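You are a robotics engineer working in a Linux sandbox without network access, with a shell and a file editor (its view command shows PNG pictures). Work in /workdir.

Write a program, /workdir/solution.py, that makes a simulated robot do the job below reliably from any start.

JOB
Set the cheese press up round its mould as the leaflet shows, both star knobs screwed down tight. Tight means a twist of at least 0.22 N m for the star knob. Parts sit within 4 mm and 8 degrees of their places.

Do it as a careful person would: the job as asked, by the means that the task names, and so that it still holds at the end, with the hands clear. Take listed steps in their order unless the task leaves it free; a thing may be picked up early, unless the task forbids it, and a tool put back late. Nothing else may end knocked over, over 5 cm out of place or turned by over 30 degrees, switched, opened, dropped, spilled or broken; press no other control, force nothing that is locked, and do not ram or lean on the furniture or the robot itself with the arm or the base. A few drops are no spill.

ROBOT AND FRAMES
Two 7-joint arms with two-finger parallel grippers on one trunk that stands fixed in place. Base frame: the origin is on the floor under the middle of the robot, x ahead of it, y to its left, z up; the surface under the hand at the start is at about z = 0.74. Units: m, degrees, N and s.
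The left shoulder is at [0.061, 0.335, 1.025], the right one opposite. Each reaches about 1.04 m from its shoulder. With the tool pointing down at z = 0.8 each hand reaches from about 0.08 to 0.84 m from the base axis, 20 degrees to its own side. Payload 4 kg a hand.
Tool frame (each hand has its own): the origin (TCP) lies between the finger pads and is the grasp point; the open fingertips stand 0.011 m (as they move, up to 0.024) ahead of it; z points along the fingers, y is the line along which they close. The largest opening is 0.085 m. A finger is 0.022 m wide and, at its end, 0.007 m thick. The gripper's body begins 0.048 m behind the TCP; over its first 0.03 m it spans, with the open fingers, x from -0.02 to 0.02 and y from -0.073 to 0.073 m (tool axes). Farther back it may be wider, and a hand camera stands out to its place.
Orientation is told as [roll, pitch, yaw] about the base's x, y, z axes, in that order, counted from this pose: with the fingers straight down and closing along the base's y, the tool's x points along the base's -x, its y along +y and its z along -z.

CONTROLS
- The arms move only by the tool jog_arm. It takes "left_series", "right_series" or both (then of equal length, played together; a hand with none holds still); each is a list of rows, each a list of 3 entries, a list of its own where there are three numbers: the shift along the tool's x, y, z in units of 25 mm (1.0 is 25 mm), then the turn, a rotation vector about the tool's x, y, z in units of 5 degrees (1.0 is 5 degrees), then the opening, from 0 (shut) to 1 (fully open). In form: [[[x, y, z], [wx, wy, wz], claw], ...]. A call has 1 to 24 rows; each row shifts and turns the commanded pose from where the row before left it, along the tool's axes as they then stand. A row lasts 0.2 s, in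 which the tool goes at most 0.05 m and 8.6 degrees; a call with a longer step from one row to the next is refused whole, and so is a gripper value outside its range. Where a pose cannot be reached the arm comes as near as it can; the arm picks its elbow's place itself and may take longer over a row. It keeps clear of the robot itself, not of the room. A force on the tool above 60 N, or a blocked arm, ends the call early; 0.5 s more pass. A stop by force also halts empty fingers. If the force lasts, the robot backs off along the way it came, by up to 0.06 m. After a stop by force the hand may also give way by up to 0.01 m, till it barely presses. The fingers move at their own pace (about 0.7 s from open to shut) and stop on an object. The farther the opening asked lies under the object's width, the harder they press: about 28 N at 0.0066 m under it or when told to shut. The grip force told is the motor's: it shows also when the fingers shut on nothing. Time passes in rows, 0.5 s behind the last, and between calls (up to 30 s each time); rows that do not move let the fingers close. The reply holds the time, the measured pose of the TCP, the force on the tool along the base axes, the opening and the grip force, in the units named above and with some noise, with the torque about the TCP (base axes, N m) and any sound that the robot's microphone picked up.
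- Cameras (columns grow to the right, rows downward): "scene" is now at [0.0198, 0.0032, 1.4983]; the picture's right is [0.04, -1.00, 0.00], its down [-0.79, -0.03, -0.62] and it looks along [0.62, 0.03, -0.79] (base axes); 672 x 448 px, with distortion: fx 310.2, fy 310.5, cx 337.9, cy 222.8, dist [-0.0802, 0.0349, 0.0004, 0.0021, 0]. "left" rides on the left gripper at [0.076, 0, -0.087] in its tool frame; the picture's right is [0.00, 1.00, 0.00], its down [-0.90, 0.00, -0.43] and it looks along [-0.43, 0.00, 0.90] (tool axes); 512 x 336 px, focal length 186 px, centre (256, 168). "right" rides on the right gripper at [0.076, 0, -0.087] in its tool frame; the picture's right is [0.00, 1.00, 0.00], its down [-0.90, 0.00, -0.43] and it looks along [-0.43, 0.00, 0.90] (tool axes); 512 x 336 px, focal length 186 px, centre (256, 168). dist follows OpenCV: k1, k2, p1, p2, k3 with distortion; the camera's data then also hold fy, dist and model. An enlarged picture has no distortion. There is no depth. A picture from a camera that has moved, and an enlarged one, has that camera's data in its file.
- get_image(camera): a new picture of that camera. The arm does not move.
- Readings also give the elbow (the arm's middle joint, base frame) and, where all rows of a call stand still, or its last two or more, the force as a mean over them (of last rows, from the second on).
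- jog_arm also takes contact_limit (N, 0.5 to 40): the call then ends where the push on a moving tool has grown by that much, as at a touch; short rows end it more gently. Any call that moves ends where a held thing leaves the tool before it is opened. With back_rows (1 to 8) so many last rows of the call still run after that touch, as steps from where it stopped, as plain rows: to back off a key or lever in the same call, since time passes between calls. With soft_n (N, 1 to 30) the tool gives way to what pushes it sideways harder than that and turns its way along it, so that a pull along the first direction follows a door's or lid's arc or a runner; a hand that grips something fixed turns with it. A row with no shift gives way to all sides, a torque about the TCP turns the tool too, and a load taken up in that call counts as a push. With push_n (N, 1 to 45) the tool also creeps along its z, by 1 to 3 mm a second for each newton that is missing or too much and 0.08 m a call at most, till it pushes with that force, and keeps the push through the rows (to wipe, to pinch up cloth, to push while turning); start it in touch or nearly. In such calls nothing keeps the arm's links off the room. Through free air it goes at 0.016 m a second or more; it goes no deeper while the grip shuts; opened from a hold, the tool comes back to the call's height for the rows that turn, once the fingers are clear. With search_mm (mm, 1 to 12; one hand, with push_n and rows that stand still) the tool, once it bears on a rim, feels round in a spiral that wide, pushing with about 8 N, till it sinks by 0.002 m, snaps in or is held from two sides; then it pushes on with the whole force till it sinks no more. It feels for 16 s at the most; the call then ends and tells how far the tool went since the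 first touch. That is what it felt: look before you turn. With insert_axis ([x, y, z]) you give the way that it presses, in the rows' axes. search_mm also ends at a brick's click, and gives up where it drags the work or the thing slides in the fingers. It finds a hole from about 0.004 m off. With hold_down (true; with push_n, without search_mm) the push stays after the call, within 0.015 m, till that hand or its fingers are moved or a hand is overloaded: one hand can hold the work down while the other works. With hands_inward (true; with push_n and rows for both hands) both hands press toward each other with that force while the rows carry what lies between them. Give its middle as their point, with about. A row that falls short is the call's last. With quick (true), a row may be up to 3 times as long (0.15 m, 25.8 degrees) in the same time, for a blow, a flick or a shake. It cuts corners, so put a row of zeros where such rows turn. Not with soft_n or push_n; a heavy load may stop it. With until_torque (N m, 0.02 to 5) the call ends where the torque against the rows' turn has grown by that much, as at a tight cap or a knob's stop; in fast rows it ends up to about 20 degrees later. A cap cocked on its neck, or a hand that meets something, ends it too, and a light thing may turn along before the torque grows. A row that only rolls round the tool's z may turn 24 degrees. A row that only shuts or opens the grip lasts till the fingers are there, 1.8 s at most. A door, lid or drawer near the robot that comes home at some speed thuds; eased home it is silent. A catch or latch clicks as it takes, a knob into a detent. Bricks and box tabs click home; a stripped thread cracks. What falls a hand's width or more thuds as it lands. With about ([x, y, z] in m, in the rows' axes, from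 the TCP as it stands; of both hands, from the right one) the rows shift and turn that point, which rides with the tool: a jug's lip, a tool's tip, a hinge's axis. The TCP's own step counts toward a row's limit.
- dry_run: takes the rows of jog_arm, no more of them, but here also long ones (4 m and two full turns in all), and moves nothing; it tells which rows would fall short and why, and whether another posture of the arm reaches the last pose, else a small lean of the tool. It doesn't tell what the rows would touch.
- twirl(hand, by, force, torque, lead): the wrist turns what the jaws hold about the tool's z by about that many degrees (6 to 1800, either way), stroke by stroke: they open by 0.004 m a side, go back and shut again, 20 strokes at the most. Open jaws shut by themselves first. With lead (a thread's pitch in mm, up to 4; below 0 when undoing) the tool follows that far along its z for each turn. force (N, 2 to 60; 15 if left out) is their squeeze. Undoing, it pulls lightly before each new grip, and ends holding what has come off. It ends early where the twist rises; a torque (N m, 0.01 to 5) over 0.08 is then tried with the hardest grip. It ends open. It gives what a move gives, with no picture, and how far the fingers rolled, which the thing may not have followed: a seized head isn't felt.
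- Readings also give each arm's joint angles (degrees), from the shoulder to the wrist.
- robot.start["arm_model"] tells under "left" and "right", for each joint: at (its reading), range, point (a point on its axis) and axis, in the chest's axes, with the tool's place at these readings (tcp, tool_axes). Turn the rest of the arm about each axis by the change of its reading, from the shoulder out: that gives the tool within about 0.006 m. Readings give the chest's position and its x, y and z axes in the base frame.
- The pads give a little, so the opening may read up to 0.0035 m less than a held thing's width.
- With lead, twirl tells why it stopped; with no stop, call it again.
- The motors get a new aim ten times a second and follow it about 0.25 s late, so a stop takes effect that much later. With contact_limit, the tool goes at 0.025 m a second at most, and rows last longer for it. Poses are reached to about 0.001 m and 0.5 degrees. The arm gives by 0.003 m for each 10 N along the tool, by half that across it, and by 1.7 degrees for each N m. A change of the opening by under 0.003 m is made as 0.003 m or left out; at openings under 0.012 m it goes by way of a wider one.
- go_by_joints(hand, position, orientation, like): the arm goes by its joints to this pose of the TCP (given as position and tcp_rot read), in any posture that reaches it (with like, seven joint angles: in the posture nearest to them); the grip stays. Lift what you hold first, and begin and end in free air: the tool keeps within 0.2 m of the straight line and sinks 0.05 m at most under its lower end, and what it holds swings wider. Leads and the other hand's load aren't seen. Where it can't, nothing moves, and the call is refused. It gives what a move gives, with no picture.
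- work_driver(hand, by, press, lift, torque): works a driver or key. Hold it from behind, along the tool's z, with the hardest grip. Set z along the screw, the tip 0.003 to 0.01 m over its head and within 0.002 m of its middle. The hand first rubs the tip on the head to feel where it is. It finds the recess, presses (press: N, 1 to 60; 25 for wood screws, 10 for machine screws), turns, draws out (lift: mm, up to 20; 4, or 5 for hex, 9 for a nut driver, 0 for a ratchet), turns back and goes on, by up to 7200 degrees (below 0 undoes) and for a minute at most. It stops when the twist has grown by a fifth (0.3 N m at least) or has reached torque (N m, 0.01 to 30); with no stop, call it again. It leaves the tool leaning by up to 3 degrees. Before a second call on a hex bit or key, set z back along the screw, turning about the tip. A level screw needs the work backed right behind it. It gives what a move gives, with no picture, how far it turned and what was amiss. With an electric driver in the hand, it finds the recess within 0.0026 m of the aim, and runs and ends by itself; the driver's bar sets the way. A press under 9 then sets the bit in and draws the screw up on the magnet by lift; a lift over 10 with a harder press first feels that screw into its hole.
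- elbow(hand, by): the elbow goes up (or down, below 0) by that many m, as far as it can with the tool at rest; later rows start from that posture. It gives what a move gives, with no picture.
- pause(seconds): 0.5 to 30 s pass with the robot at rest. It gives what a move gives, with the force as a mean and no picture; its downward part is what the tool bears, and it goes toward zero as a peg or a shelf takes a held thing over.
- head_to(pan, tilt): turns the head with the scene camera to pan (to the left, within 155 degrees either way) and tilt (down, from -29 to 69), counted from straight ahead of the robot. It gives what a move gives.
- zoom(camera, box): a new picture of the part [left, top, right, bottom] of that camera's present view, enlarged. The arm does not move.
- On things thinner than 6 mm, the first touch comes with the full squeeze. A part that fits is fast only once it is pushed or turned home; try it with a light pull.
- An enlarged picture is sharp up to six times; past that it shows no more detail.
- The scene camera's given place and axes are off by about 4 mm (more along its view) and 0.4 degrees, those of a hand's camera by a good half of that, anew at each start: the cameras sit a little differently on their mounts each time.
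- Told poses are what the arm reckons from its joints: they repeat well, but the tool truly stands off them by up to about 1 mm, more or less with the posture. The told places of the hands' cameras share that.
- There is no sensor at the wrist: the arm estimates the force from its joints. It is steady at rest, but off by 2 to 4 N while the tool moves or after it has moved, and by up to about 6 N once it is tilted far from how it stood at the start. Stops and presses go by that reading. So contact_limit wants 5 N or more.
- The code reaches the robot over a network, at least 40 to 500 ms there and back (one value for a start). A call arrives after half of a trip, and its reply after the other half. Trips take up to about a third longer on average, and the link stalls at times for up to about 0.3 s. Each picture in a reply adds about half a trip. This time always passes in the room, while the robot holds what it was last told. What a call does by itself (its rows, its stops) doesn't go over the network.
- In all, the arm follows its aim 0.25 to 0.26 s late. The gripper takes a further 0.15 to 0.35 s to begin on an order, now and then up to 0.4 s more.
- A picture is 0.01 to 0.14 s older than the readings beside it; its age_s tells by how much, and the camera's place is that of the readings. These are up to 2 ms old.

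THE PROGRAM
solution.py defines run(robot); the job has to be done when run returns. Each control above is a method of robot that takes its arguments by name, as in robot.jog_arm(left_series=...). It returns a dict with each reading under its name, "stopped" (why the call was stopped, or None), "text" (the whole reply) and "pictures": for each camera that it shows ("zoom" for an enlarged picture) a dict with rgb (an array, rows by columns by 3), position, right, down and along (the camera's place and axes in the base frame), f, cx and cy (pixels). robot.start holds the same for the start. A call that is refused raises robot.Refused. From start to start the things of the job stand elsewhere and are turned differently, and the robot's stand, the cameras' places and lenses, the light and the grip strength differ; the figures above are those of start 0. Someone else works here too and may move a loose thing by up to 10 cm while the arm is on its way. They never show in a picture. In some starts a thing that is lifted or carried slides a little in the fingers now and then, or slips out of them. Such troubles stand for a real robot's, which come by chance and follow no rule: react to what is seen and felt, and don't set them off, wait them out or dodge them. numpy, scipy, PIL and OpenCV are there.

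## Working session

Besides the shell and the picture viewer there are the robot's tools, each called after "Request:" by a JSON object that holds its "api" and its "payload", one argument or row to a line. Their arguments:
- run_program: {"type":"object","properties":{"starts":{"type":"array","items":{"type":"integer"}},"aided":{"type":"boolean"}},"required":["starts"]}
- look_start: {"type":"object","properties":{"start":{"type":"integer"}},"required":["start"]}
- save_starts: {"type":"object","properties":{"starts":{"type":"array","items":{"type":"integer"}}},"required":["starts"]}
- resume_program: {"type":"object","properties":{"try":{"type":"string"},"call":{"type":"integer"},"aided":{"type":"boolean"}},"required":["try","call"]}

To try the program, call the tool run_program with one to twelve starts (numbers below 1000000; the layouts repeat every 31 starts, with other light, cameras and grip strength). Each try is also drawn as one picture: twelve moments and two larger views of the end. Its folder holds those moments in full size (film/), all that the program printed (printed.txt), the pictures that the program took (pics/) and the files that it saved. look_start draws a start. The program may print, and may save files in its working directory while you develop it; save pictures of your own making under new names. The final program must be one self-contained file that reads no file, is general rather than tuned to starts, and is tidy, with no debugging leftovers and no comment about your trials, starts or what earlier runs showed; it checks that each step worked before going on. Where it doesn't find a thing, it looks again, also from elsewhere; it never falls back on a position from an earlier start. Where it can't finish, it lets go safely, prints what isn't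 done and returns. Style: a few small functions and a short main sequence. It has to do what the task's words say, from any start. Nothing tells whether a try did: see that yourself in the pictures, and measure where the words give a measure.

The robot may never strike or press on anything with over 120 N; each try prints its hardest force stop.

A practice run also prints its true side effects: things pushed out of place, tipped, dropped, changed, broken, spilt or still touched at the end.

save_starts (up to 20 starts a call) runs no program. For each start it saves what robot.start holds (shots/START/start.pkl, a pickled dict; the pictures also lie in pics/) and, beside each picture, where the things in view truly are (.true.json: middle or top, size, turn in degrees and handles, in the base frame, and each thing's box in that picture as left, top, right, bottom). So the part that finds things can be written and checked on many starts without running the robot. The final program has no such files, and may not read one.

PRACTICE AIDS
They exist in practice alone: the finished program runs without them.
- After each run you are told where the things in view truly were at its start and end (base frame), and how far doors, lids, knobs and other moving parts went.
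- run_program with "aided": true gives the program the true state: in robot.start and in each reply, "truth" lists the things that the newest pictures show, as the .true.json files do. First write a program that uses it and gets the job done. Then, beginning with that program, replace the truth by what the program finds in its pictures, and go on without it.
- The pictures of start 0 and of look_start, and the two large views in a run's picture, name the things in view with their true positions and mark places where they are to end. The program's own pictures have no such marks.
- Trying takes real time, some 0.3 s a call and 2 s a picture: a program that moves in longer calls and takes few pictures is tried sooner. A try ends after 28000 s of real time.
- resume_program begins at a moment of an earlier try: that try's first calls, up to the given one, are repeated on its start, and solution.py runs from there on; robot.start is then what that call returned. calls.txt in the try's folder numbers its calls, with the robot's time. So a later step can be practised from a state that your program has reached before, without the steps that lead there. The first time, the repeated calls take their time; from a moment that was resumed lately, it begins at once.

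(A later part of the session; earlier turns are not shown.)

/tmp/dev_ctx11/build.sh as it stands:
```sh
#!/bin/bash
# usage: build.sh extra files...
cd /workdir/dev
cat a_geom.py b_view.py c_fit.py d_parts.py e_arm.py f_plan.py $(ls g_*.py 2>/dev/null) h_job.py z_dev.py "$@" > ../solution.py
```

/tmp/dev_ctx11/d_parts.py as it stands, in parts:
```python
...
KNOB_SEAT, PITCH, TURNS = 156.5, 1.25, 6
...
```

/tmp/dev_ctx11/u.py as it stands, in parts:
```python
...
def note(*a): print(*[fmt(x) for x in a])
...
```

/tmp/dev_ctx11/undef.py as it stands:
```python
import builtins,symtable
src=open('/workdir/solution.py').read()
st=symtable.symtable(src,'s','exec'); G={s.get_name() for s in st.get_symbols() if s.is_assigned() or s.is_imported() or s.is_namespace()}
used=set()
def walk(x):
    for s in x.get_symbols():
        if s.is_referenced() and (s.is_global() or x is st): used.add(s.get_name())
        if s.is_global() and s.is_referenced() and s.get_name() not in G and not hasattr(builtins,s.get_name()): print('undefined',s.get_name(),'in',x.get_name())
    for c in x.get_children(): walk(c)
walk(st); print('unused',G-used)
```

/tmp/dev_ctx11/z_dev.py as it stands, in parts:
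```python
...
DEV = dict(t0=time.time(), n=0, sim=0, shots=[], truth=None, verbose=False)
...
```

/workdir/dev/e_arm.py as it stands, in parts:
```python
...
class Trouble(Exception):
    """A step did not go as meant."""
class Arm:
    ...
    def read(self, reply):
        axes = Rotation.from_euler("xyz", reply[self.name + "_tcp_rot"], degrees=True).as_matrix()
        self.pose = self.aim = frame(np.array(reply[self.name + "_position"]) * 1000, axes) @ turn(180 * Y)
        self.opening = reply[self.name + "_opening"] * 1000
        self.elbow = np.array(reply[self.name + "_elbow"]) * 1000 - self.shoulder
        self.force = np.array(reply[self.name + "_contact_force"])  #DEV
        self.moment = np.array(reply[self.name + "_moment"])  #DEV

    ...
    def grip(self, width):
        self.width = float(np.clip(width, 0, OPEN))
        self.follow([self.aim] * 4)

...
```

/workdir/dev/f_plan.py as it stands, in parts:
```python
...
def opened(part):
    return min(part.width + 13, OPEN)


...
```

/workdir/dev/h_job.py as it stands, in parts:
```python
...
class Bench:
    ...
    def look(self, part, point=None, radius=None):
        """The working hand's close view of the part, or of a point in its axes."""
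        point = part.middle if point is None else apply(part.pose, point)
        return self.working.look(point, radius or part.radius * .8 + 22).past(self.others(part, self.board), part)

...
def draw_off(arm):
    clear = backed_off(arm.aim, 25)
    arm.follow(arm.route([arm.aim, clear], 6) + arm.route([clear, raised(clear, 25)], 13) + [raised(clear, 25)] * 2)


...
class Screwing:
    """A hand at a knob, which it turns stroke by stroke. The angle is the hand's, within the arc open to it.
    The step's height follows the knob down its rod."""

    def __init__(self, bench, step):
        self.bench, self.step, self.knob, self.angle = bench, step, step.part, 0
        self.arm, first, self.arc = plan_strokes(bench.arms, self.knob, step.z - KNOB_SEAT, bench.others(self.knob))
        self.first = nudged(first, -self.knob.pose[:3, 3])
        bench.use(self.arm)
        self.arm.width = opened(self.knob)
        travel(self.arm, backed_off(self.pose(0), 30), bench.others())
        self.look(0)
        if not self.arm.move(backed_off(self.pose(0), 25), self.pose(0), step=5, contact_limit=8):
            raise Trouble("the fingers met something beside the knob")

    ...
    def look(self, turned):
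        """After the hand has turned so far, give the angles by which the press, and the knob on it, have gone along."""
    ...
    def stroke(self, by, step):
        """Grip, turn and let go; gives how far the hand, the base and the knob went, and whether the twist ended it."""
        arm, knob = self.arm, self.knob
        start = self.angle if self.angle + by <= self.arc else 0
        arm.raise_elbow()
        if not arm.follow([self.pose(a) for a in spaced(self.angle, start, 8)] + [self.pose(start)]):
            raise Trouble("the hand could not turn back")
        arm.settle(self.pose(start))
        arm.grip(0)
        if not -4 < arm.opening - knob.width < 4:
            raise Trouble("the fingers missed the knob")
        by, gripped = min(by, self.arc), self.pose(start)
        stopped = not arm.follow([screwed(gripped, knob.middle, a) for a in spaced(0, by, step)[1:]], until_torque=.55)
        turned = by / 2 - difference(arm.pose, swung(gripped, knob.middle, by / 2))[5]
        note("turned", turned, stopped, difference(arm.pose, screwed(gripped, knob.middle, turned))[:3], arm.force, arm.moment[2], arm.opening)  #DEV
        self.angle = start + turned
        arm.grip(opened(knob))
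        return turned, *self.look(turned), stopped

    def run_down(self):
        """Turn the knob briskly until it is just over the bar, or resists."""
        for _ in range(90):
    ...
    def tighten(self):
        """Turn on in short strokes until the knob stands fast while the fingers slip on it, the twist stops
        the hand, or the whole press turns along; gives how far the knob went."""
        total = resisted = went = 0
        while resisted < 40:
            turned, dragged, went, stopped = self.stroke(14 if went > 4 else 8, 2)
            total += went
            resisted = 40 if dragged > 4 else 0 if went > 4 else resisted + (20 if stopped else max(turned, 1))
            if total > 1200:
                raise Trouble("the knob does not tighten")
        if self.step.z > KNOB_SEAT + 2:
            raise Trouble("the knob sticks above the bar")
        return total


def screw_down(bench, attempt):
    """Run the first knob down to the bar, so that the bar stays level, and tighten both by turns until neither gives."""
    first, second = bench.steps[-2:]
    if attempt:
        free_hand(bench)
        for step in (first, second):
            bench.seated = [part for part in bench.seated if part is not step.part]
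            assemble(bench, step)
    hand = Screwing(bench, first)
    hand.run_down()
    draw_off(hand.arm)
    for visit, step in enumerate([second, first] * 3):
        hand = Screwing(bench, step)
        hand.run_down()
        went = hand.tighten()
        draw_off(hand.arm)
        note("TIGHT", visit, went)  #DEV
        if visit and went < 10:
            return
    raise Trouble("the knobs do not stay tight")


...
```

```bash
cd /workdir/dev && python3 - <<'E'
def sub(f,a,b):
    s=open(f).read(); assert s.count(a)==1,(f,a,s.count(a)); open(f,'w').write(s.replace(a,b))
sub('h_job.py','''    The step's height follows the knob down its rod."""

    def __init__(self, bench, step):
        self.bench, self.step, self.knob, self.angle = bench, step, step.part, 0
''','''    Gone is how far the knob has been seen to turn, and the step's height follows it down its rod."""

    def __init__(self, bench, step):
        self.bench, self.step, self.knob, self.angle, self.gone = bench, step, step.part, 0, 0
''')
sub('h_job.py','''        arm.grip(opened(knob))
        return turned, *self.look(turned), stopped
''','''        arm.grip(opened(knob))
        dragged, went = self.look(turned)
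        self.gone += went
        return turned, dragged, went, stopped
''')
sub('h_job.py','''        the hand, or the whole press turns along; gives how far the knob went."""
        total = resisted = went = 0
        while resisted < 40:
            turned, dragged, went, stopped = self.stroke(14 if went > 4 else 8, 2)
            total += went
            resisted = 40 if dragged > 4 else 0 if went > 4 else resisted + (20 if stopped else max(turned, 1))
            if total > 1200:
                raise Trouble("the knob does not tighten")
        if self.step.z > KNOB_SEAT + 2:
            raise Trouble("the knob sticks above the bar")
        return total
''','''        the hand, or the whole press turns along."""
        resisted = went = 0
        while resisted < 40:
            if went > 4:
                self.run_down()
            turned, dragged, went, stopped = self.stroke(14 if went > 4 else 8, 2)
            resisted = 40 if dragged > 4 else 0 if went > 4 else resisted + (20 if stopped else max(turned, 1))
            if self.gone > 360 * (TURNS + 3):
                raise Trouble("the knob does not tighten")
        if self.step.z > KNOB_SEAT + 2:
            raise Trouble("the knob sticks above the bar")
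''')
sub('h_job.py','''        went = hand.tighten()
        draw_off(hand.arm)
        note("TIGHT", visit, went)  #DEV
        if visit and went < 10:
''','''        hand.tighten()
        draw_off(hand.arm)
        note("TIGHT", visit, hand.gone)  #DEV
        if visit and hand.gone < 10:
''')
E
cat y_aided.py | head -80; ./build.sh y_aided.py; python3 undef.py; cat x10.py | head -80
```

```text
NAMES = {"base": "cheese press base", "tray": "whey tray", "mould": "filled cheese mould", "follower": "blue follower disc", "pusher block": "pusher block",
         "pale bar": "pale pressure bar", "pin": "red gauge pin", "spring cup": "spring cup", "spring": "steel spring", "dark bar": "dark top bar",
         "knob": "star knob", "board": "grey parts board", "leaflet": "cheese press leaflet"}


def truth_survey(bench, truth):
    truth = sorted(truth, key=lambda t: -t["centre"][1])
    for part in bench.things:
        t = next((t for t in truth if t["name"] == NAMES[part.name]), None)
        if t is None and part.name == "leaflet":
            part.pose = bench.board.pose @ frame((0, -185, 0)) @ turn(20 * X); continue
        truth.remove(t)
        yaw = t["yaw"] + 180 if part.spin == 180 or part.name == "leaflet" else t["yaw"]
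        c = np.array(t["centre"]) * 1000
        part.pose = frame((c[0], c[1], c[2] - t["size"][2] * 500)) @ turn(yaw * Z)
        if part.name == "leaflet":
            part.pose = part.pose @ frame((0, 96, 0)) @ turn(20 * X)


def state(bench):
    return dict(poses=[None if t.pose is None else t.pose.tolist() for t in bench.things], seated=[bench.things.index(p) for p in bench.seated],
                arms=[dict(mount=a.mount.tolist(), width=a.width, off=a.lens_offset.tolist(), lens={k: float(a.lens[k]) for k in ("f", "cx", "cy")},
                           load=a.load and bench.things.index(a.load), hold=None if a.hold is None else a.hold.tolist()) for a in sorted(bench.arms, key=lambda a: a.name)],
                zs=[float(s.z) for s in bench.steps], working=bench.working and bench.working.name, sim=DEV["sim"], head_fix=bench.head_fix.tolist(),
                scene={k: float(bench.robot.start["pictures"]["scene"][k]) for k in ("f", "cx", "cy")})


class Counted:
    """Counts calls so that a saved state knows where to resume."""
    def __init__(self, robot, first=0):
        self.robot, self.start, self.Refused, self.n, self.last_move = robot, robot.start, robot.Refused, first, first
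    def __getattr__(self, name):
        def call(**k):
            self.n += 1
            if name not in ("zoom", "get_image", "dry_run"): self.last_move = self.n
            return getattr(self.robot, name)(**k)
        return call


def save_state(bench, tag):
    open("states.txt", "a").write(repr(dict(state(bench), tag=tag, call=bench.robot.last_move)) + "\n")


def resumed(robot, st):
    robot = Counted(robot, st.get("call", 0))
    pics = {n: dict(a["lens"], rgb=np.zeros((336, 512, 3), np.uint8), right=X, down=Y, along=Z, position=Z) for n, a in zip(("left", "right"), st["arms"])}
    pics["scene"] = dict(st.get("scene") or {}, rgb=np.zeros((448, 672, 3), np.uint8))
    robot.start = dict(robot.start, pictures=pics)
    bench = Bench(robot)
    for t, p in zip(bench.things, st["poses"]): t.pose = None if p is None else np.array(p)
    bench.seated = [bench.things[i] for i in st["seated"]]
    for arm, a in zip(bench.arms, st["arms"]):
        arm.mount, arm.width, arm.lens_offset = np.array(a["mount"]), a["width"], np.array(a["off"])
        arm.load = a["load"] and bench.things[a["load"]]; arm.hold = None if a["hold"] is None else np.array(a["hold"])
    bench.working = next((a for a in bench.arms if a.name == st["working"]), None)
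    bench.head_fix = np.array(st["head_fix"])
    for s, z in zip(bench.steps, st.get("zs", [])): s.z = z
    return bench


def aided_bench(robot):
    robot = Counted(robot)
    bench = Bench(robot)
    for arm in bench.arms: unfold(arm, 0)
    T = robot.get_image(camera="scene")["truth"]
    T = list(T) + [t for t in robot.start["truth"] if not any(u["name"] == t["name"] and np.allclose(u["centre"], t["centre"], atol=.005) for u in T)]
    truth_survey(bench, T)
    return bench
unused {'aided_bench', 'dev_truth', 'resumed', 'run'}


# ---- practice only: how tight is tight
def brief(reply):
    return [l[:160] for l in reply["text"].split("\n") if ": [" not in l and not l.startswith(("left_", "right_", "time_s", "head", "chest"))]


def flat_angle(hand):
    """A hand angle of 15 or more at which the last grip was flat."""
    return hand.angle if hand.angle > 12 else hand.angle + 36


def loops(hand, tag, seq, count):
    arm, a0 = hand.arm, flat_angle(hand)
    arm.follow([hand.pose(a) for a in spaced(hand.angle, a0, 8)] + [hand.pose(a0)] * 2)
    arm.grip(0)
    g = hand.pose(a0)
    M, D = [], []
    for _ in range(count):
        m, d = [], []
        for a in seq:
            goal = screwed(g, hand.knob.middle, a)
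            arm.play([goal] * 2)
            m.append(arm.moment[2]); d.append(difference(arm.pose, goal)[5])
            arm.aim = goal
        M.append(m); D.append(d)
    ints = lambda v: " ".join(str(int(round(x * 100))) for x in v)
    note("LOOP", tag, "opening", arm.opening)
    note("LOOP m1", ints(M[0]))
    if count > 1: note("LOOP m ", ints(np.mean(M, 0)))
    note("LOOP d ", ints(np.mean(D, 0)))
    arm.grip(opened(hand.knob))
    hand.angle = a0 + seq[-1]
    note("LOOP look", hand.look(seq[-1]), hand.step.z)


BOTH = [*np.arange(0, 3.1, .75), *np.arange(2.25, -4.6, -.75), *np.arange(-3.75, 2.3, .75)]


def go_to(hand, z, step=8):
    while (left := (hand.step.z - z) / PITCH * 360) > 4:
        turned, dragged, went, stopped = hand.stroke(left, step)
        if stopped or turned - went > 10:
            return



_set_up, _run_down = set_up_press, Screwing.run_down


def run_down(self):
    _run_down(self)
    if DEV["tip"]:
        go_to(self, KNOB_SEAT - DEV["tip"])
        note("TIGHT pre-tipped", self.step.z)
        DEV["tip"] = 0


def set_up_press(bench):
    rng = np.random.default_rng(int(abs(bench.robot.start["pictures"]["scene"]["f"]) * 1000))
    DEV["tip"] = tip = float(rng.choice([0, 0, 0, 1.5, 2.5, 2.8]))
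    note("TIGHT tip", tip)
    Screwing.run_down = run_down
    _set_up(bench)
    note("TIGHT JOB DONE", [s.z for s in bench.steps[-2:]])
    for step in bench.steps[-2:] if tip else ():
        hand = Screwing(bench, step)
        loops(hand, f"tip {tip}", BOTH, 2)
        draw_off(hand.arm)
```

```bash
cd /workdir/dev && cat > final.sh <<'E'
#!/bin/bash
# the tidy build: final.sh TARGET
cd /workdir/dev
cat a_geom.py b_view.py c_fit.py d_parts.py e_arm.py f_plan.py g_find.py h_job.py | grep -v '#DEV' > "$1"
E
chmod +x final.sh && ./final.sh /tmp/final.py && python3 -m py_compile /tmp/final.py && wc /tmp/final.py && cat undef.py && grep -n -E "note\(|dev_|DEV|open\(|pickle|time\.|truth|Counted|save_state" /tmp/final.py; awk 'length>135' /tmp/final.py | wc -l; awk '{ if (length>m) m=length } END {print m}' /tmp/final.py; python3 -m pyflakes /tmp/final.py 2>&1 | head; ls g_*.py
```

```text
 1621  9774 75488 /tmp/final.py
import builtins,symtable
src=open('/workdir/solution.py').read()
st=symtable.symtable(src,'s','exec'); G={s.get_name() for s in st.get_symbols() if s.is_assigned() or s.is_imported() or s.is_namespace()}
used=set()
def walk(x):
    for s in x.get_symbols():
        if s.is_referenced() and (s.is_global() or x is st): used.add(s.get_name())
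        if s.is_global() and s.is_referenced() and s.get_name() not in G and not hasattr(builtins,s.get_name()): print('undefined',s.get_name(),'in',x.get_name())
    for c in x.get_children(): walk(c)
walk(st); print('unused',G-used)
0
135
python3.13: No module named pyflakes
g_find.py
```

Request:
{"api": "run_program", "payload": {
  "starts": [186,187,188,189,190,191,192,193,194,195,196,197]
}}

```text
start 186: the program ran to its end; ended at 1741 s after 752 calls; force stops 0; side effects: none; picture: runs/037_start186/film.png
truly, at the start (base frame, m): cheese press base middle [0.635, -0.01, 0.834], turned -90.0 degrees; whey tray middle [0.466, 0.377, 0.76], turned -50.0 degrees; filled cheese mould middle [0.68, -0.195, 0.775], turned -90.0 degrees; blue follower disc middle [0.698, -0.375, 0.766], turned -165.0 degrees; pusher block middle [0.777, 0.307, 0.757], turned -40.0 degrees; pale pressure bar middle [0.533, -0.01, 0.765], turned -90.0 degrees; red gauge pin middle [0.59, -0.2, 0.782], turned -90.0 degrees; spring cup middle [0.481, 0.211, 0.755], turned -147.0 degrees; steel spring middle [0.598, 0.289, 0.765], turned 6.0 degrees; spring cup middle [0.471, -0.164, 0.755], turned 101.0 degrees; steel spring middle [0.629, -0.386, 0.765], turned -93.0 degrees; dark top bar middle [0.43, -0.087, 0.752], turned -95.0 degrees; star knob middle [0.575, 0.132, 0.759], turned 117.0 degrees; star knob middle [0.533, -0.411, 0.751], turned 110.0 degrees; grey parts board middle [0.595, -0.01, 0.752], turned -90.0 degrees
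truly, at the end (base frame, m): cheese press base middle [0.632, -0.009, 0.834], turned -93.0 degrees; whey tray middle [0.633, -0.01, 0.781], turned 47.0 degrees; filled cheese mould middle [0.633, -0.01, 0.799], turned 93.0 degrees; blue follower disc middle [0.633, -0.01, 0.82], turned 133.0 degrees; pusher block middle [0.634, -0.01, 0.829], turned -47.0 degrees; pale pressure bar middle [0.632, -0.009, 0.853], turned -93.0 degrees; red gauge pin middle [0.633, -0.009, 0.881], turned 69.0 degrees; spring cup middle [0.636, 0.072, 0.865], turned 81.0 degrees; steel spring middle [0.635, 0.072, 0.879], turned -28.0 degrees; spring cup middle [0.629, -0.091, 0.865], turned -151.0 degrees; steel spring middle [0.629, -0.091, 0.879], turned 133.0 degrees; dark top bar middle [0.632, -0.009, 0.9], turned 88.0 degrees; star knob middle [0.636, 0.073, 0.915], turned -38.0 degrees; star knob middle [0.629, -0.091, 0.915], turned 155.0 degrees
The press is set up and both knobs are tight.
real 3395.5289092063904 cpu 364.319071291

start 187: the program ran to its end; ended at 1893 s after 736 calls; force stops 0; side effects: none; picture: runs/037_start187/film.png
truly, at the start (base frame, m): cheese press base middle [0.599, -0.056, 0.834], turned 95.0 degrees; whey tray middle [0.615, 0.142, 0.76], turned -90.0 degrees; filled cheese mould middle [0.626, -0.228, 0.775], turned -90.0 degrees; blue follower disc middle [0.601, -0.44, 0.764], turned 100.0 degrees; pusher block middle [0.715, 0.217, 0.757], turned 54.0 degrees; pale pressure bar middle [0.478, -0.043, 0.765], turned -90.0 degrees; red gauge pin middle [0.536, -0.233, 0.782], turned -90.0 degrees; spring cup middle [0.611, 0.341, 0.755], turned -80.0 degrees; steel spring middle [0.461, 0.308, 0.765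], turned -4.0 degrees; spring cup middle [0.402, -0.278, 0.755], turned 40.0 degrees; steel spring middle [0.672, -0.369, 0.765], turned 129.0 degrees; dark top bar middle [0.422, 0.041, 0.762], turned -91.0 degrees; star knob middle [0.514, 0.256, 0.759], turned 116.0 degrees; star knob middle [0.459, -0.311, 0.759], turned -176.0 degrees; grey parts board middle [0.54, -0.043, 0.752], turned -90.0 degrees
truly, at the end (base frame, m): cheese press base middle [0.601, -0.056, 0.834], turned 92.0 degrees; whey tray middle [0.6, -0.056, 0.781], turned -125.0 degrees; filled cheese mould middle [0.6, -0.056, 0.799], turned -83.0 degrees; blue follower disc middle [0.6, -0.055, 0.82], turned -152.0 degrees; pusher block middle [0.6, -0.055, 0.829], turned -23.0 degrees; pale pressure bar middle [0.6, -0.056, 0.853], turned -87.0 degrees; red gauge pin middle [0.6, -0.057, 0.881], turned -87.0 degrees; spring cup middle [0.597, 0.026, 0.865], turned 157.0 degrees; steel spring middle [0.597, 0.026, 0.879], turned -63.0 degrees; spring cup middle [0.604, -0.137, 0.865], turned 153.0 degrees; steel spring middle [0.604, -0.136, 0.879], turned 14.0 degrees; dark top bar middle [0.6, -0.056, 0.9], turned -88.0 degrees; star knob middle [0.597, 0.026, 0.915], turned -141.0 degrees; star knob middle [0.604, -0.138, 0.915], turned -141.0 degrees
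The press is set up and both knobs are tight.
real 3429.071575164795 cpu 365.747103056

start 188: the program ran to its end; ended at 1833 s after 844 calls; force stops 0; side effects: none; picture: runs/037_start188/film.png
truly, at the start (base frame, m): cheese press base middle [0.619, -0.031, 0.834], turned -92.0 degrees; whey tray middle [0.659, 0.153, 0.76], turned -92.0 degrees; filled cheese mould middle [0.679, -0.186, 0.775], turned -93.0 degrees; blue follower disc middle [0.622, -0.296, 0.766], turned -116.0 degrees; pusher block middle [0.793, 0.233, 0.757], turned 137.0 degrees; pale pressure bar middle [0.517, -0.028, 0.765], turned -92.0 degrees; red gauge pin middle [0.568, -0.219, 0.782], turned -92.0 degrees; spring cup middle [0.432, -0.161, 0.755], turned 30.0 degrees; steel spring middle [0.58, 0.171, 0.765], turned -79.0 degrees; spring cup middle [0.594, -0.183, 0.755], turned 166.0 degrees; steel spring middle [0.519, -0.336, 0.765], turned -75.0 degrees; dark top bar middle [0.42, 0.054, 0.751], turned 88.0 degrees; star knob middle [0.583, 0.32, 0.759], turned -84.0 degrees; star knob middle [0.527, -0.396, 0.759], turned 32.0 degrees; grey parts board middle [0.579, -0.03, 0.752], turned -92.0 degrees
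truly, at the end (base frame, m): cheese press base middle [0.618, -0.034, 0.834], turned -93.0 degrees; whey tray middle [0.618, -0.034, 0.781], turned -36.0 degrees; filled cheese mould middle [0.618, -0.035, 0.799], turned 122.0 degrees; blue follower disc middle [0.618, -0.035, 0.82], turned 119.0 degrees; pusher block middle [0.618, -0.035, 0.829], turned 65.0 degrees; pale pressure bar middle [0.618, -0.033, 0.853], turned -93.0 degrees; red gauge pin middle [0.618, -0.033, 0.881], turned 68.0 degrees; spring cup middle [0.623, 0.048, 0.865], turned -170.0 degrees; steel spring middle [0.623, 0.049, 0.879], turned -139.0 degrees; spring cup middle [0.613, -0.115, 0.865], turned -13.0 degrees; steel spring middle [0.613, -0.115, 0.879], turned -93.0 degrees; dark top bar middle [0.618, -0.033, 0.9], turned -93.0 degrees; star knob middle [0.623, 0.048, 0.915], turned -2.0 degrees; star knob middle [0.613, -0.115, 0.915], turned 62.0 degrees
Trying again: the pin slipped out.
Trying again: the knob is not where it was expected.
The press is set up and both knobs are tight.
real 3567.2327206134796 cpu 416.531242381

start 189: the program ran to its end; ended at 1836 s after 814 calls; force stops 0; side effects: none; picture: runs/037_start189/film.png
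truly, at the start (base frame, m): cheese press base middle [0.567, 0.049, 0.834], turned -89.0 degrees; whey tray middle [0.404, 0.287, 0.76], turned -91.0 degrees; filled cheese mould middle [0.722, -0.245, 0.765], turned -127.0 degrees; blue follower disc middle [0.58, -0.232, 0.766], turned -13.0 degrees; pusher block middle [0.64, 0.431, 0.767], turned -59.0 degrees; pale pressure bar middle [0.465, 0.048, 0.765], turned -89.0 degrees; red gauge pin middle [0.524, -0.142, 0.782], turned -89.0 degrees; spring cup middle [0.429, 0.42, 0.755], turned -97.0 degrees; steel spring middle [0.475, 0.396, 0.765], turned 5.0 degrees; spring cup middle [0.464, -0.16, 0.755], turned 15.0 degrees; steel spring middle [0.584, -0.373, 0.751], turned -174.0 degrees; dark top bar middle [0.382, -0.049, 0.756], turned -85.0 degrees; star knob middle [0.569, 0.424, 0.759], turned -59.0 degrees; star knob middle [0.519, -0.333, 0.759], turned 55.0 degrees; grey parts board middle [0.527, 0.048, 0.752], turned -89.0 degrees; cheese press leaflet middle [0.824, 0.068, 0.873], turned -89.0 degrees
truly, at the end (base frame, m): cheese press base middle [0.565, 0.049, 0.834], turned -93.0 degrees; whey tray middle [0.564, 0.049, 0.781], turned -110.0 degrees; filled cheese mould middle [0.564, 0.05, 0.799], turned -104.0 degrees; blue follower disc middle [0.563, 0.05, 0.82], turned 29.0 degrees; pusher block middle [0.563, 0.05, 0.829], turned -167.0 degrees; pale pressure bar middle [0.565, 0.049, 0.853], turned -92.0 degrees; red gauge pin middle [0.565, 0.049, 0.881], turned 137.0 degrees; spring cup middle [0.568, 0.131, 0.865], turned 178.0 degrees; steel spring middle [0.568, 0.132, 0.879], turned -62.0 degrees; spring cup middle [0.561, -0.032, 0.865], turned -33.0 degrees; steel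 spring middle [0.561, -0.032, 0.879], turned -79.0 degrees; dark top bar middle [0.564, 0.05, 0.9], turned 88.0 degrees; star knob middle [0.568, 0.131, 0.915], turned 37.0 degrees; star knob middle [0.561, -0.033, 0.915], turned 133.0 degrees
Trying again: the spring does not sit right.
Trying again: the pin does not sit right.
The press is set up and both knobs are tight.
real 3517.1922793388367 cpu 417.960481461

start 190: the program ran to its end; ended at 1696 s after 767 calls; force stops 0; side effects: none; picture: runs/037_start190/film.png
truly, at the start (base frame, m): cheese press base middle [0.679, 0.054, 0.834], turned -90.0 degrees; whey tray middle [0.681, 0.251, 0.76], turned 20.0 degrees; filled cheese mould middle [0.723, -0.132, 0.775], turned -90.0 degrees; blue follower disc middle [0.507, -0.27, 0.766], turned -4.0 degrees; pusher block middle [0.801, 0.35, 0.764], turned 9.0 degrees; pale pressure bar middle [0.577, 0.054, 0.765], turned -90.0 degrees; red gauge pin middle [0.633, -0.136, 0.782], turned -90.0 degrees; spring cup middle [0.486, 0.249, 0.753], turned -54.0 degrees; steel spring middle [0.573, 0.273, 0.765], turned -15.0 degrees; spring cup middle [0.594, -0.124, 0.755], turned 36.0 degrees; steel spring middle [0.543, -0.201, 0.765], turned 27.0 degrees; dark top bar middle [0.524, 0.055, 0.764], turned -90.0 degrees; star knob middle [0.48, 0.298, 0.751], turned 86.0 degrees; star knob middle [0.588, -0.314, 0.759], turned 143.0 degrees; grey parts board middle [0.639, 0.054, 0.752], turned -90.0 degrees
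truly, at the end (base frame, m): cheese press base middle [0.664, 0.053, 0.834], turned -98.0 degrees; whey tray middle [0.664, 0.052, 0.781], turned 50.0 degrees; filled cheese mould middle [0.664, 0.053, 0.799], turned -13.0 degrees; blue follower disc middle [0.663, 0.052, 0.82], turned -67.0 degrees; pusher block middle [0.663, 0.052, 0.829], turned 16.0 degrees; pale pressure bar middle [0.664, 0.052, 0.853], turned -98.0 degrees; red gauge pin middle [0.664, 0.053, 0.881], turned -3.0 degrees; spring cup middle [0.676, 0.134, 0.865], turned 91.0 degrees; steel spring middle [0.676, 0.134, 0.879], turned -48.0 degrees; spring cup middle [0.653, -0.028, 0.865], turned 141.0 degrees; steel spring middle [0.654, -0.028, 0.879], turned 108.0 degrees; dark top bar middle [0.664, 0.054, 0.9], turned -98.0 degrees; star knob middle [0.675, 0.134, 0.915], turned 151.0 degrees; star knob middle [0.653, -0.029, 0.915], turned 158.0 degrees
The press is set up and both knobs are tight.
real 3487.3448469638824 cpu 375.659473443

start 191: the program ran to its end; ended at 1794 s after 831 calls; force stops 0; side effects: none; picture: runs/037_start191/film.png
truly, at the start (base frame, m): cheese press base middle [0.735, 0.07, 0.834], turned -90.0 degrees; whey tray middle [0.77, 0.255, 0.76], turned -90.0 degrees; filled cheese mould middle [0.78, -0.115, 0.775], turned -90.0 degrees; blue follower disc middle [0.712, -0.24, 0.766], turned -10.0 degrees; pusher block middle [0.771, 0.423, 0.767], turned 141.0 degrees; pale pressure bar middle [0.633, 0.069, 0.765], turned -90.0 degrees; red gauge pin middle [0.69, -0.121, 0.782], turned -90.0 degrees; spring cup middle [0.687, 0.301, 0.755], turned -64.0 degrees; steel spring middle [0.661, 0.405, 0.765], turned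 -17.0 degrees; spring cup middle [0.653, -0.134, 0.755], turned 47.0 degrees; steel spring middle [0.785, -0.282, 0.765], turned -103.0 degrees; dark top bar middle [0.58, 0.069, 0.764], turned -90.0 degrees; star knob middle [0.582, 0.33, 0.759], turned -131.0 degrees; star knob middle [0.688, -0.331, 0.751], turned 128.0 degrees; grey parts board middle [0.695, 0.069, 0.752], turned -90.0 degrees
truly, at the end (base frame, m): cheese press base middle [0.728, 0.062, 0.834], turned -104.0 degrees; whey tray middle [0.729, 0.062, 0.781], turned -91.0 degrees; filled cheese mould middle [0.729, 0.062, 0.799], turned -153.0 degrees; blue follower disc middle [0.729, 0.063, 0.82], turned 85.0 degrees; pusher block middle [0.728, 0.063, 0.829], turned 140.0 degrees; pale pressure bar middle [0.728, 0.063, 0.853], turned -104.0 degrees; red gauge pin middle [0.728, 0.063, 0.881], turned -24.0 degrees; spring cup middle [0.748, 0.142, 0.865], turned 28.0 degrees; steel spring middle [0.748, 0.142, 0.879], turned -75.0 degrees; spring cup middle [0.709, -0.017, 0.865], turned 19.0 degrees; steel spring middle [0.709, -0.016, 0.879], turned -54.0 degrees; dark top bar middle [0.729, 0.062, 0.9], turned -104.0 degrees; star knob middle [0.748, 0.142, 0.915], turned 130.0 degrees; star knob middle [0.709, -0.018, 0.915], turned 148.0 degrees
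The press is set up and both knobs are tight.
real 3666.2117438316345 cpu 422.616365526

start 192: the program ran to its end; ended at 1885 s after 862 calls; force stops 0; side effects: none; picture: runs/037_start192/film.png
truly, at the start (base frame, m): cheese press base middle [0.687, -0.048, 0.834], turned 87.0 degrees; whey tray middle [0.67, 0.125, 0.76], turned -90.0 degrees; filled cheese mould middle [0.76, -0.366, 0.772], turned 165.0 degrees; blue follower disc middle [0.514, -0.447, 0.766], turned 61.0 degrees; pusher block middle [0.788, 0.196, 0.757], turned -41.0 degrees; pale pressure bar middle [0.533, -0.06, 0.765], turned -90.0 degrees; red gauge pin middle [0.59, -0.25, 0.782], turned -90.0 degrees; spring cup middle [0.439, 0.166, 0.752], turned 102.0 degrees; steel spring middle [0.57, 0.137, 0.765], turned -111.0 degrees; spring cup middle [0.439, -0.272, 0.752], turned -129.0 degrees; steel spring middle [0.601, -0.315, 0.765], turned 18.0 degrees; dark top bar middle [0.423, -0.001, 0.746], turned -89.0 degrees; star knob middle [0.492, 0.2, 0.759], turned 22.0 degrees; star knob middle [0.68, -0.297, 0.759], turned 87.0 degrees; grey parts board middle [0.595, -0.06, 0.752], turned -90.0 degrees; cheese press leaflet middle [0.88, -0.068, 0.873], turned -90.0 degrees
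truly, at the end (base frame, m): cheese press base middle [0.685, -0.045, 0.834], turned 84.0 degrees; whey tray middle [0.685, -0.045, 0.781], turned -11.0 degrees; filled cheese mould middle [0.685, -0.045, 0.799], turned -174.0 degrees; blue follower disc middle [0.685, -0.045, 0.82], turned 170.0 degrees; pusher block middle [0.686, -0.045, 0.829], turned -46.0 degrees; pale pressure bar middle [0.684, -0.045, 0.853], turned -96.0 degrees; red gauge pin middle [0.685, -0.045, 0.881], turned -25.0 degrees; spring cup middle [0.692, 0.037, 0.865], turned -117.0 degrees; steel spring middle [0.691, 0.037, 0.879], turned -57.0 degrees; spring cup middle [0.676, -0.126, 0.865], turned 92.0 degrees; steel spring middle [0.675, -0.126, 0.879], turned 174.0 degrees; dark top bar middle [0.684, -0.044, 0.9], turned -96.0 degrees; star knob middle [0.693, 0.037, 0.915], turned -57.0 degrees; star knob middle [0.676, -0.126, 0.915], turned 45.0 degrees
The press is set up and both knobs are tight.
real 3730.395890235901 cpu 409.728911922

start 193: the program ran to its end; ended at 1816 s after 764 calls; force stops 0; side effects: none; picture: runs/037_start193/film.png
truly, at the start (base frame, m): cheese press base middle [0.585, -0.01, 0.834], turned -90.0 degrees; whey tray middle [0.62, 0.175, 0.76], turned -90.0 degrees; filled cheese mould middle [0.622, -0.185, 0.775], turned 88.0 degrees; blue follower disc middle [0.483, -0.412, 0.763], turned 92.0 degrees; pusher block middle [0.656, 0.32, 0.767], turned 28.0 degrees; pale pressure bar middle [0.483, -0.01, 0.765], turned -90.0 degrees; red gauge pin middle [0.54, -0.2, 0.782], turned -90.0 degrees; spring cup middle [0.416, 0.362, 0.755], turned -92.0 degrees; steel spring middle [0.523, 0.216, 0.765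], turned 170.0 degrees; spring cup middle [0.54, -0.161, 0.755], turned 130.0 degrees; steel spring middle [0.588, -0.367, 0.765], turned 47.0 degrees; dark top bar middle [0.404, -0.116, 0.756], turned 110.0 degrees; star knob middle [0.581, 0.37, 0.759], turned -56.0 degrees; star knob middle [0.424, -0.288, 0.759], turned 77.0 degrees; grey parts board middle [0.545, -0.01, 0.752], turned -90.0 degrees; cheese press leaflet middle [0.819, -0.101, 0.873], turned -91.0 degrees
truly, at the end (base frame, m): cheese press base middle [0.581, -0.014, 0.834], turned -106.0 degrees; whey tray middle [0.58, -0.014, 0.781], turned -123.0 degrees; filled cheese mould middle [0.58, -0.014, 0.799], turned -101.0 degrees; blue follower disc middle [0.579, -0.013, 0.82], turned -10.0 degrees; pusher block middle [0.579, -0.013, 0.829], turned -93.0 degrees; pale pressure bar middle [0.581, -0.014, 0.853], turned -106.0 degrees; red gauge pin middle [0.581, -0.014, 0.881], turned 62.0 degrees; spring cup middle [0.604, 0.065, 0.865], turned -135.0 degrees; steel spring middle [0.604, 0.065, 0.879], turned 82.0 degrees; spring cup middle [0.559, -0.093, 0.865], turned -35.0 degrees; steel spring middle [0.559, -0.093, 0.879], turned -125.0 degrees; dark top bar middle [0.582, -0.014, 0.9], turned -106.0 degrees; star knob middle [0.604, 0.064, 0.915], turned 22.0 degrees; star knob middle [0.558, -0.093, 0.915], turned 114.0 degrees
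The press is set up and both knobs are tight.
real 3538.4437453746796 cpu 372.17005403

start 194: the program ran to its end; ended at 1702 s after 771 calls; force stops 0; side effects: none; picture: runs/037_start194/film.png
truly, at the start (base frame, m): cheese press base middle [0.627, 0.031, 0.834], turned -88.0 degrees; whey tray middle [0.579, 0.363, 0.76], turned 176.0 degrees; filled cheese mould middle [0.677, -0.152, 0.775], turned -88.0 degrees; blue follower disc middle [0.577, -0.351, 0.766], turned 37.0 degrees; pusher block middle [0.788, 0.296, 0.757], turned 88.0 degrees; pale pressure bar middle [0.525, 0.028, 0.765], turned -88.0 degrees; red gauge pin middle [0.587, -0.16, 0.782], turned -88.0 degrees; spring cup middle [0.495, 0.299, 0.755], turned -1.0 degrees; steel spring middle [0.483, -0.003, 0.765], turned 124.0 degrees; spring cup middle [0.545, -0.135, 0.755], turned -148.0 degrees; steel spring middle [0.731, -0.3, 0.765], turned 76.0 degrees; dark top bar middle [0.416, -0.066, 0.746], turned -86.0 degrees; star knob middle [0.553, 0.225, 0.759], turned -157.0 degrees; star knob middle [0.578, -0.26, 0.759], turned -179.0 degrees; grey parts board middle [0.587, 0.03, 0.752], turned -88.0 degrees
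truly, at the end (base frame, m): cheese press base middle [0.624, 0.027, 0.834], turned -94.0 degrees; whey tray middle [0.624, 0.028, 0.781], turned 111.0 degrees; filled cheese mould middle [0.624, 0.027, 0.799], turned 136.0 degrees; blue follower disc middle [0.624, 0.027, 0.82], turned -132.0 degrees; pusher block middle [0.624, 0.028, 0.829], turned 62.0 degrees; pale pressure bar middle [0.624, 0.027, 0.853], turned -94.0 degrees; red gauge pin middle [0.623, 0.027, 0.881], turned 3.0 degrees; spring cup middle [0.63, 0.109, 0.865], turned -139.0 degrees; steel spring middle [0.63, 0.109, 0.879], turned -139.0 degrees; spring cup middle [0.619, -0.054, 0.865], turned 1.0 degrees; steel spring middle [0.618, -0.054, 0.879], turned -78.0 degrees; dark top bar middle [0.624, 0.028, 0.9], turned 86.0 degrees; star knob middle [0.63, 0.109, 0.915], turned -69.0 degrees; star knob middle [0.618, -0.055, 0.915], turned -117.0 degrees
The press is set up and both knobs are tight.
real 3467.532139778137 cpu 376.116550919

start 195: the program ran to its end; ended at 1957 s after 811 calls; force stops 0; side effects: none; picture: runs/037_start195/film.png
truly, at the start (base frame, m): cheese press base middle [0.652, 0.051, 0.834], turned 94.0 degrees; whey tray middle [0.658, 0.233, 0.76], turned -89.0 degrees; filled cheese mould middle [0.78, -0.24, 0.765], turned -10.0 degrees; blue follower disc middle [0.542, -0.322, 0.766], turned 112.0 degrees; pusher block middle [0.783, 0.378, 0.757], turned -33.0 degrees; pale pressure bar middle [0.547, 0.116, 0.763], turned -90.0 degrees; red gauge pin middle [0.584, -0.143, 0.782], turned -89.0 degrees; spring cup middle [0.502, -0.089, 0.755], turned 167.0 degrees; steel spring middle [0.607, 0.426, 0.765], turned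 -42.0 degrees; spring cup middle [0.449, -0.205, 0.755], turned 92.0 degrees; steel spring middle [0.573, -0.23, 0.765], turned -53.0 degrees; dark top bar middle [0.427, -0.04, 0.752], turned 91.0 degrees; star knob middle [0.56, 0.337, 0.759], turned 141.0 degrees; star knob middle [0.624, -0.354, 0.751], turned -30.0 degrees; grey parts board middle [0.586, 0.047, 0.752], turned -89.0 degrees; cheese press leaflet middle [0.855, 0.044, 0.873], turned -90.0 degrees
truly, at the end (base frame, m): cheese press base middle [0.65, 0.051, 0.834], turned 93.0 degrees; whey tray middle [0.65, 0.05, 0.781], turned -38.0 degrees; filled cheese mould middle [0.65, 0.049, 0.799], turned 13.0 degrees; blue follower disc middle [0.649, 0.049, 0.82], turned -135.0 degrees; pusher block middle [0.649, 0.049, 0.829], turned -46.0 degrees; pale pressure bar middle [0.65, 0.05, 0.853], turned -87.0 degrees; red gauge pin middle [0.65, 0.051, 0.881], turned -167.0 degrees; spring cup middle [0.645, 0.133, 0.865], turned -61.0 degrees; steel spring middle [0.645, 0.134, 0.879], turned -30.0 degrees; spring cup middle [0.653, -0.031, 0.865], turned 153.0 degrees; steel spring middle [0.653, -0.03, 0.879], turned -160.0 degrees; dark top bar middle [0.649, 0.05, 0.9], turned -87.0 degrees; star knob middle [0.646, 0.133, 0.915], turned -32.0 degrees; star knob middle [0.654, -0.031, 0.916], turned 6.0 degrees
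Trying again: the spring is not where it was expected.
The press is set up and both knobs are tight.
real 3815.1264641284943 cpu 421.456923859

start 196: the program ran to its end; ended at 1636 s after 728 calls; force stops 0; side effects: none; picture: runs/037_start196/film.png
truly, at the start (base frame, m): cheese press base middle [0.585, -0.11, 0.834], turned -90.0 degrees; whey tray middle [0.62, 0.075, 0.76], turned -90.0 degrees; filled cheese mould middle [0.63, -0.295, 0.775], turned -90.0 degrees; blue follower disc middle [0.601, -0.399, 0.766], turned -26.0 degrees; pusher block middle [0.644, 0.269, 0.767], turned -75.0 degrees; pale pressure bar middle [0.483, -0.11, 0.765], turned -90.0 degrees; red gauge pin middle [0.54, -0.3, 0.782], turned -90.0 degrees; spring cup middle [0.541, -0.259, 0.755], turned 173.0 degrees; steel spring middle [0.489, 0.12, 0.765], turned 50.0 degrees; spring cup middle [0.407, -0.26, 0.755], turned 15.0 degrees; steel spring middle [0.64, -0.478, 0.765], turned 56.0 degrees; dark top bar middle [0.43, -0.11, 0.764], turned -90.0 degrees; star knob middle [0.423, 0.129, 0.759], turned -174.0 degrees; star knob middle [0.549, -0.48, 0.759], turned 47.0 degrees; grey parts board middle [0.545, -0.11, 0.752], turned -90.0 degrees
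truly, at the end (base frame, m): cheese press base middle [0.581, -0.109, 0.834], turned -92.0 degrees; whey tray middle [0.58, -0.108, 0.781], turned -42.0 degrees; filled cheese mould middle [0.579, -0.108, 0.799], turned 133.0 degrees; blue follower disc middle [0.579, -0.107, 0.82], turned 37.0 degrees; pusher block middle [0.579, -0.107, 0.829], turned -76.0 degrees; pale pressure bar middle [0.581, -0.109, 0.853], turned -92.0 degrees; red gauge pin middle [0.581, -0.109, 0.881], turned -111.0 degrees; spring cup middle [0.583, -0.027, 0.865], turned -167.0 degrees; steel spring middle [0.582, -0.026, 0.879], turned 133.0 degrees; spring cup middle [0.578, -0.19, 0.865], turned 143.0 degrees; steel spring middle [0.578, -0.19, 0.879], turned 102.0 degrees; dark top bar middle [0.581, -0.109, 0.9], turned -91.0 degrees; star knob middle [0.583, -0.027, 0.915], turned 113.0 degrees; star knob middle [0.578, -0.191, 0.915], turned 72.0 degrees
Trying again: the tray slipped out.
The press is set up and both knobs are tight.
real 3353.647288799286 cpu 390.292776924

start 197: the program ran to its end; ended at 2316 s after 938 calls; force stops 0; side effects: none; picture: runs/037_start197/film.png
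truly, at the start (base frame, m): cheese press base middle [0.735, 0.09, 0.834], turned -90.0 degrees; whey tray middle [0.77, 0.275, 0.76], turned -90.0 degrees; filled cheese mould middle [0.804, -0.11, 0.775], turned -67.0 degrees; blue follower disc middle [0.601, -0.219, 0.766], turned 23.0 degrees; pusher block middle [0.879, 0.389, 0.757], turned 39.0 degrees; pale pressure bar middle [0.633, 0.09, 0.765], turned -90.0 degrees; red gauge pin middle [0.69, -0.1, 0.782], turned -90.0 degrees; spring cup middle [0.537, 0.285, 0.751], turned 142.0 degrees; steel spring middle [0.663, 0.275, 0.765], turned 71.0 degrees; spring cup middle [0.537, -0.14, 0.751], turned -51.0 degrees; steel spring middle [0.583, -0.142, 0.765], turned -137.0 degrees; dark top bar middle [0.51, 0.121, 0.746], turned -86.0 degrees; star knob middle [0.691, 0.45, 0.759], turned 14.0 degrees; star knob middle [0.757, -0.298, 0.759], turned -48.0 degrees; grey parts board middle [0.695, 0.09, 0.752], turned -90.0 degrees
truly, at the end (base frame, m): cheese press base middle [0.721, 0.093, 0.834], turned -95.0 degrees; whey tray middle [0.722, 0.093, 0.781], turned -106.0 degrees; filled cheese mould middle [0.722, 0.093, 0.799], turned -51.0 degrees; blue follower disc middle [0.722, 0.093, 0.82], turned 104.0 degrees; pusher block middle [0.722, 0.092, 0.829], turned 19.0 degrees; pale pressure bar middle [0.721, 0.093, 0.853], turned -95.0 degrees; red gauge pin middle [0.721, 0.093, 0.881], turned -95.0 degrees; spring cup middle [0.729, 0.175, 0.865], turned -65.0 degrees; steel spring middle [0.729, 0.175, 0.879], turned 98.0 degrees; spring cup middle [0.714, 0.012, 0.865], turned 175.0 degrees; steel spring middle [0.714, 0.012, 0.879], turned -50.0 degrees; dark top bar middle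 [0.721, 0.092, 0.9], turned 85.0 degrees; star knob middle [0.729, 0.175, 0.915], turned -146.0 degrees; star knob middle [0.714, 0.011, 0.915], turned -29.0 degrees
Trying again: the tray slipped out.
Trying again: the spring is not where it was expected.
Trying again: the dark bar slipped out.
The press is set up and both knobs are tight.
real 4286.2028958797455 cpu 493.727341721
```

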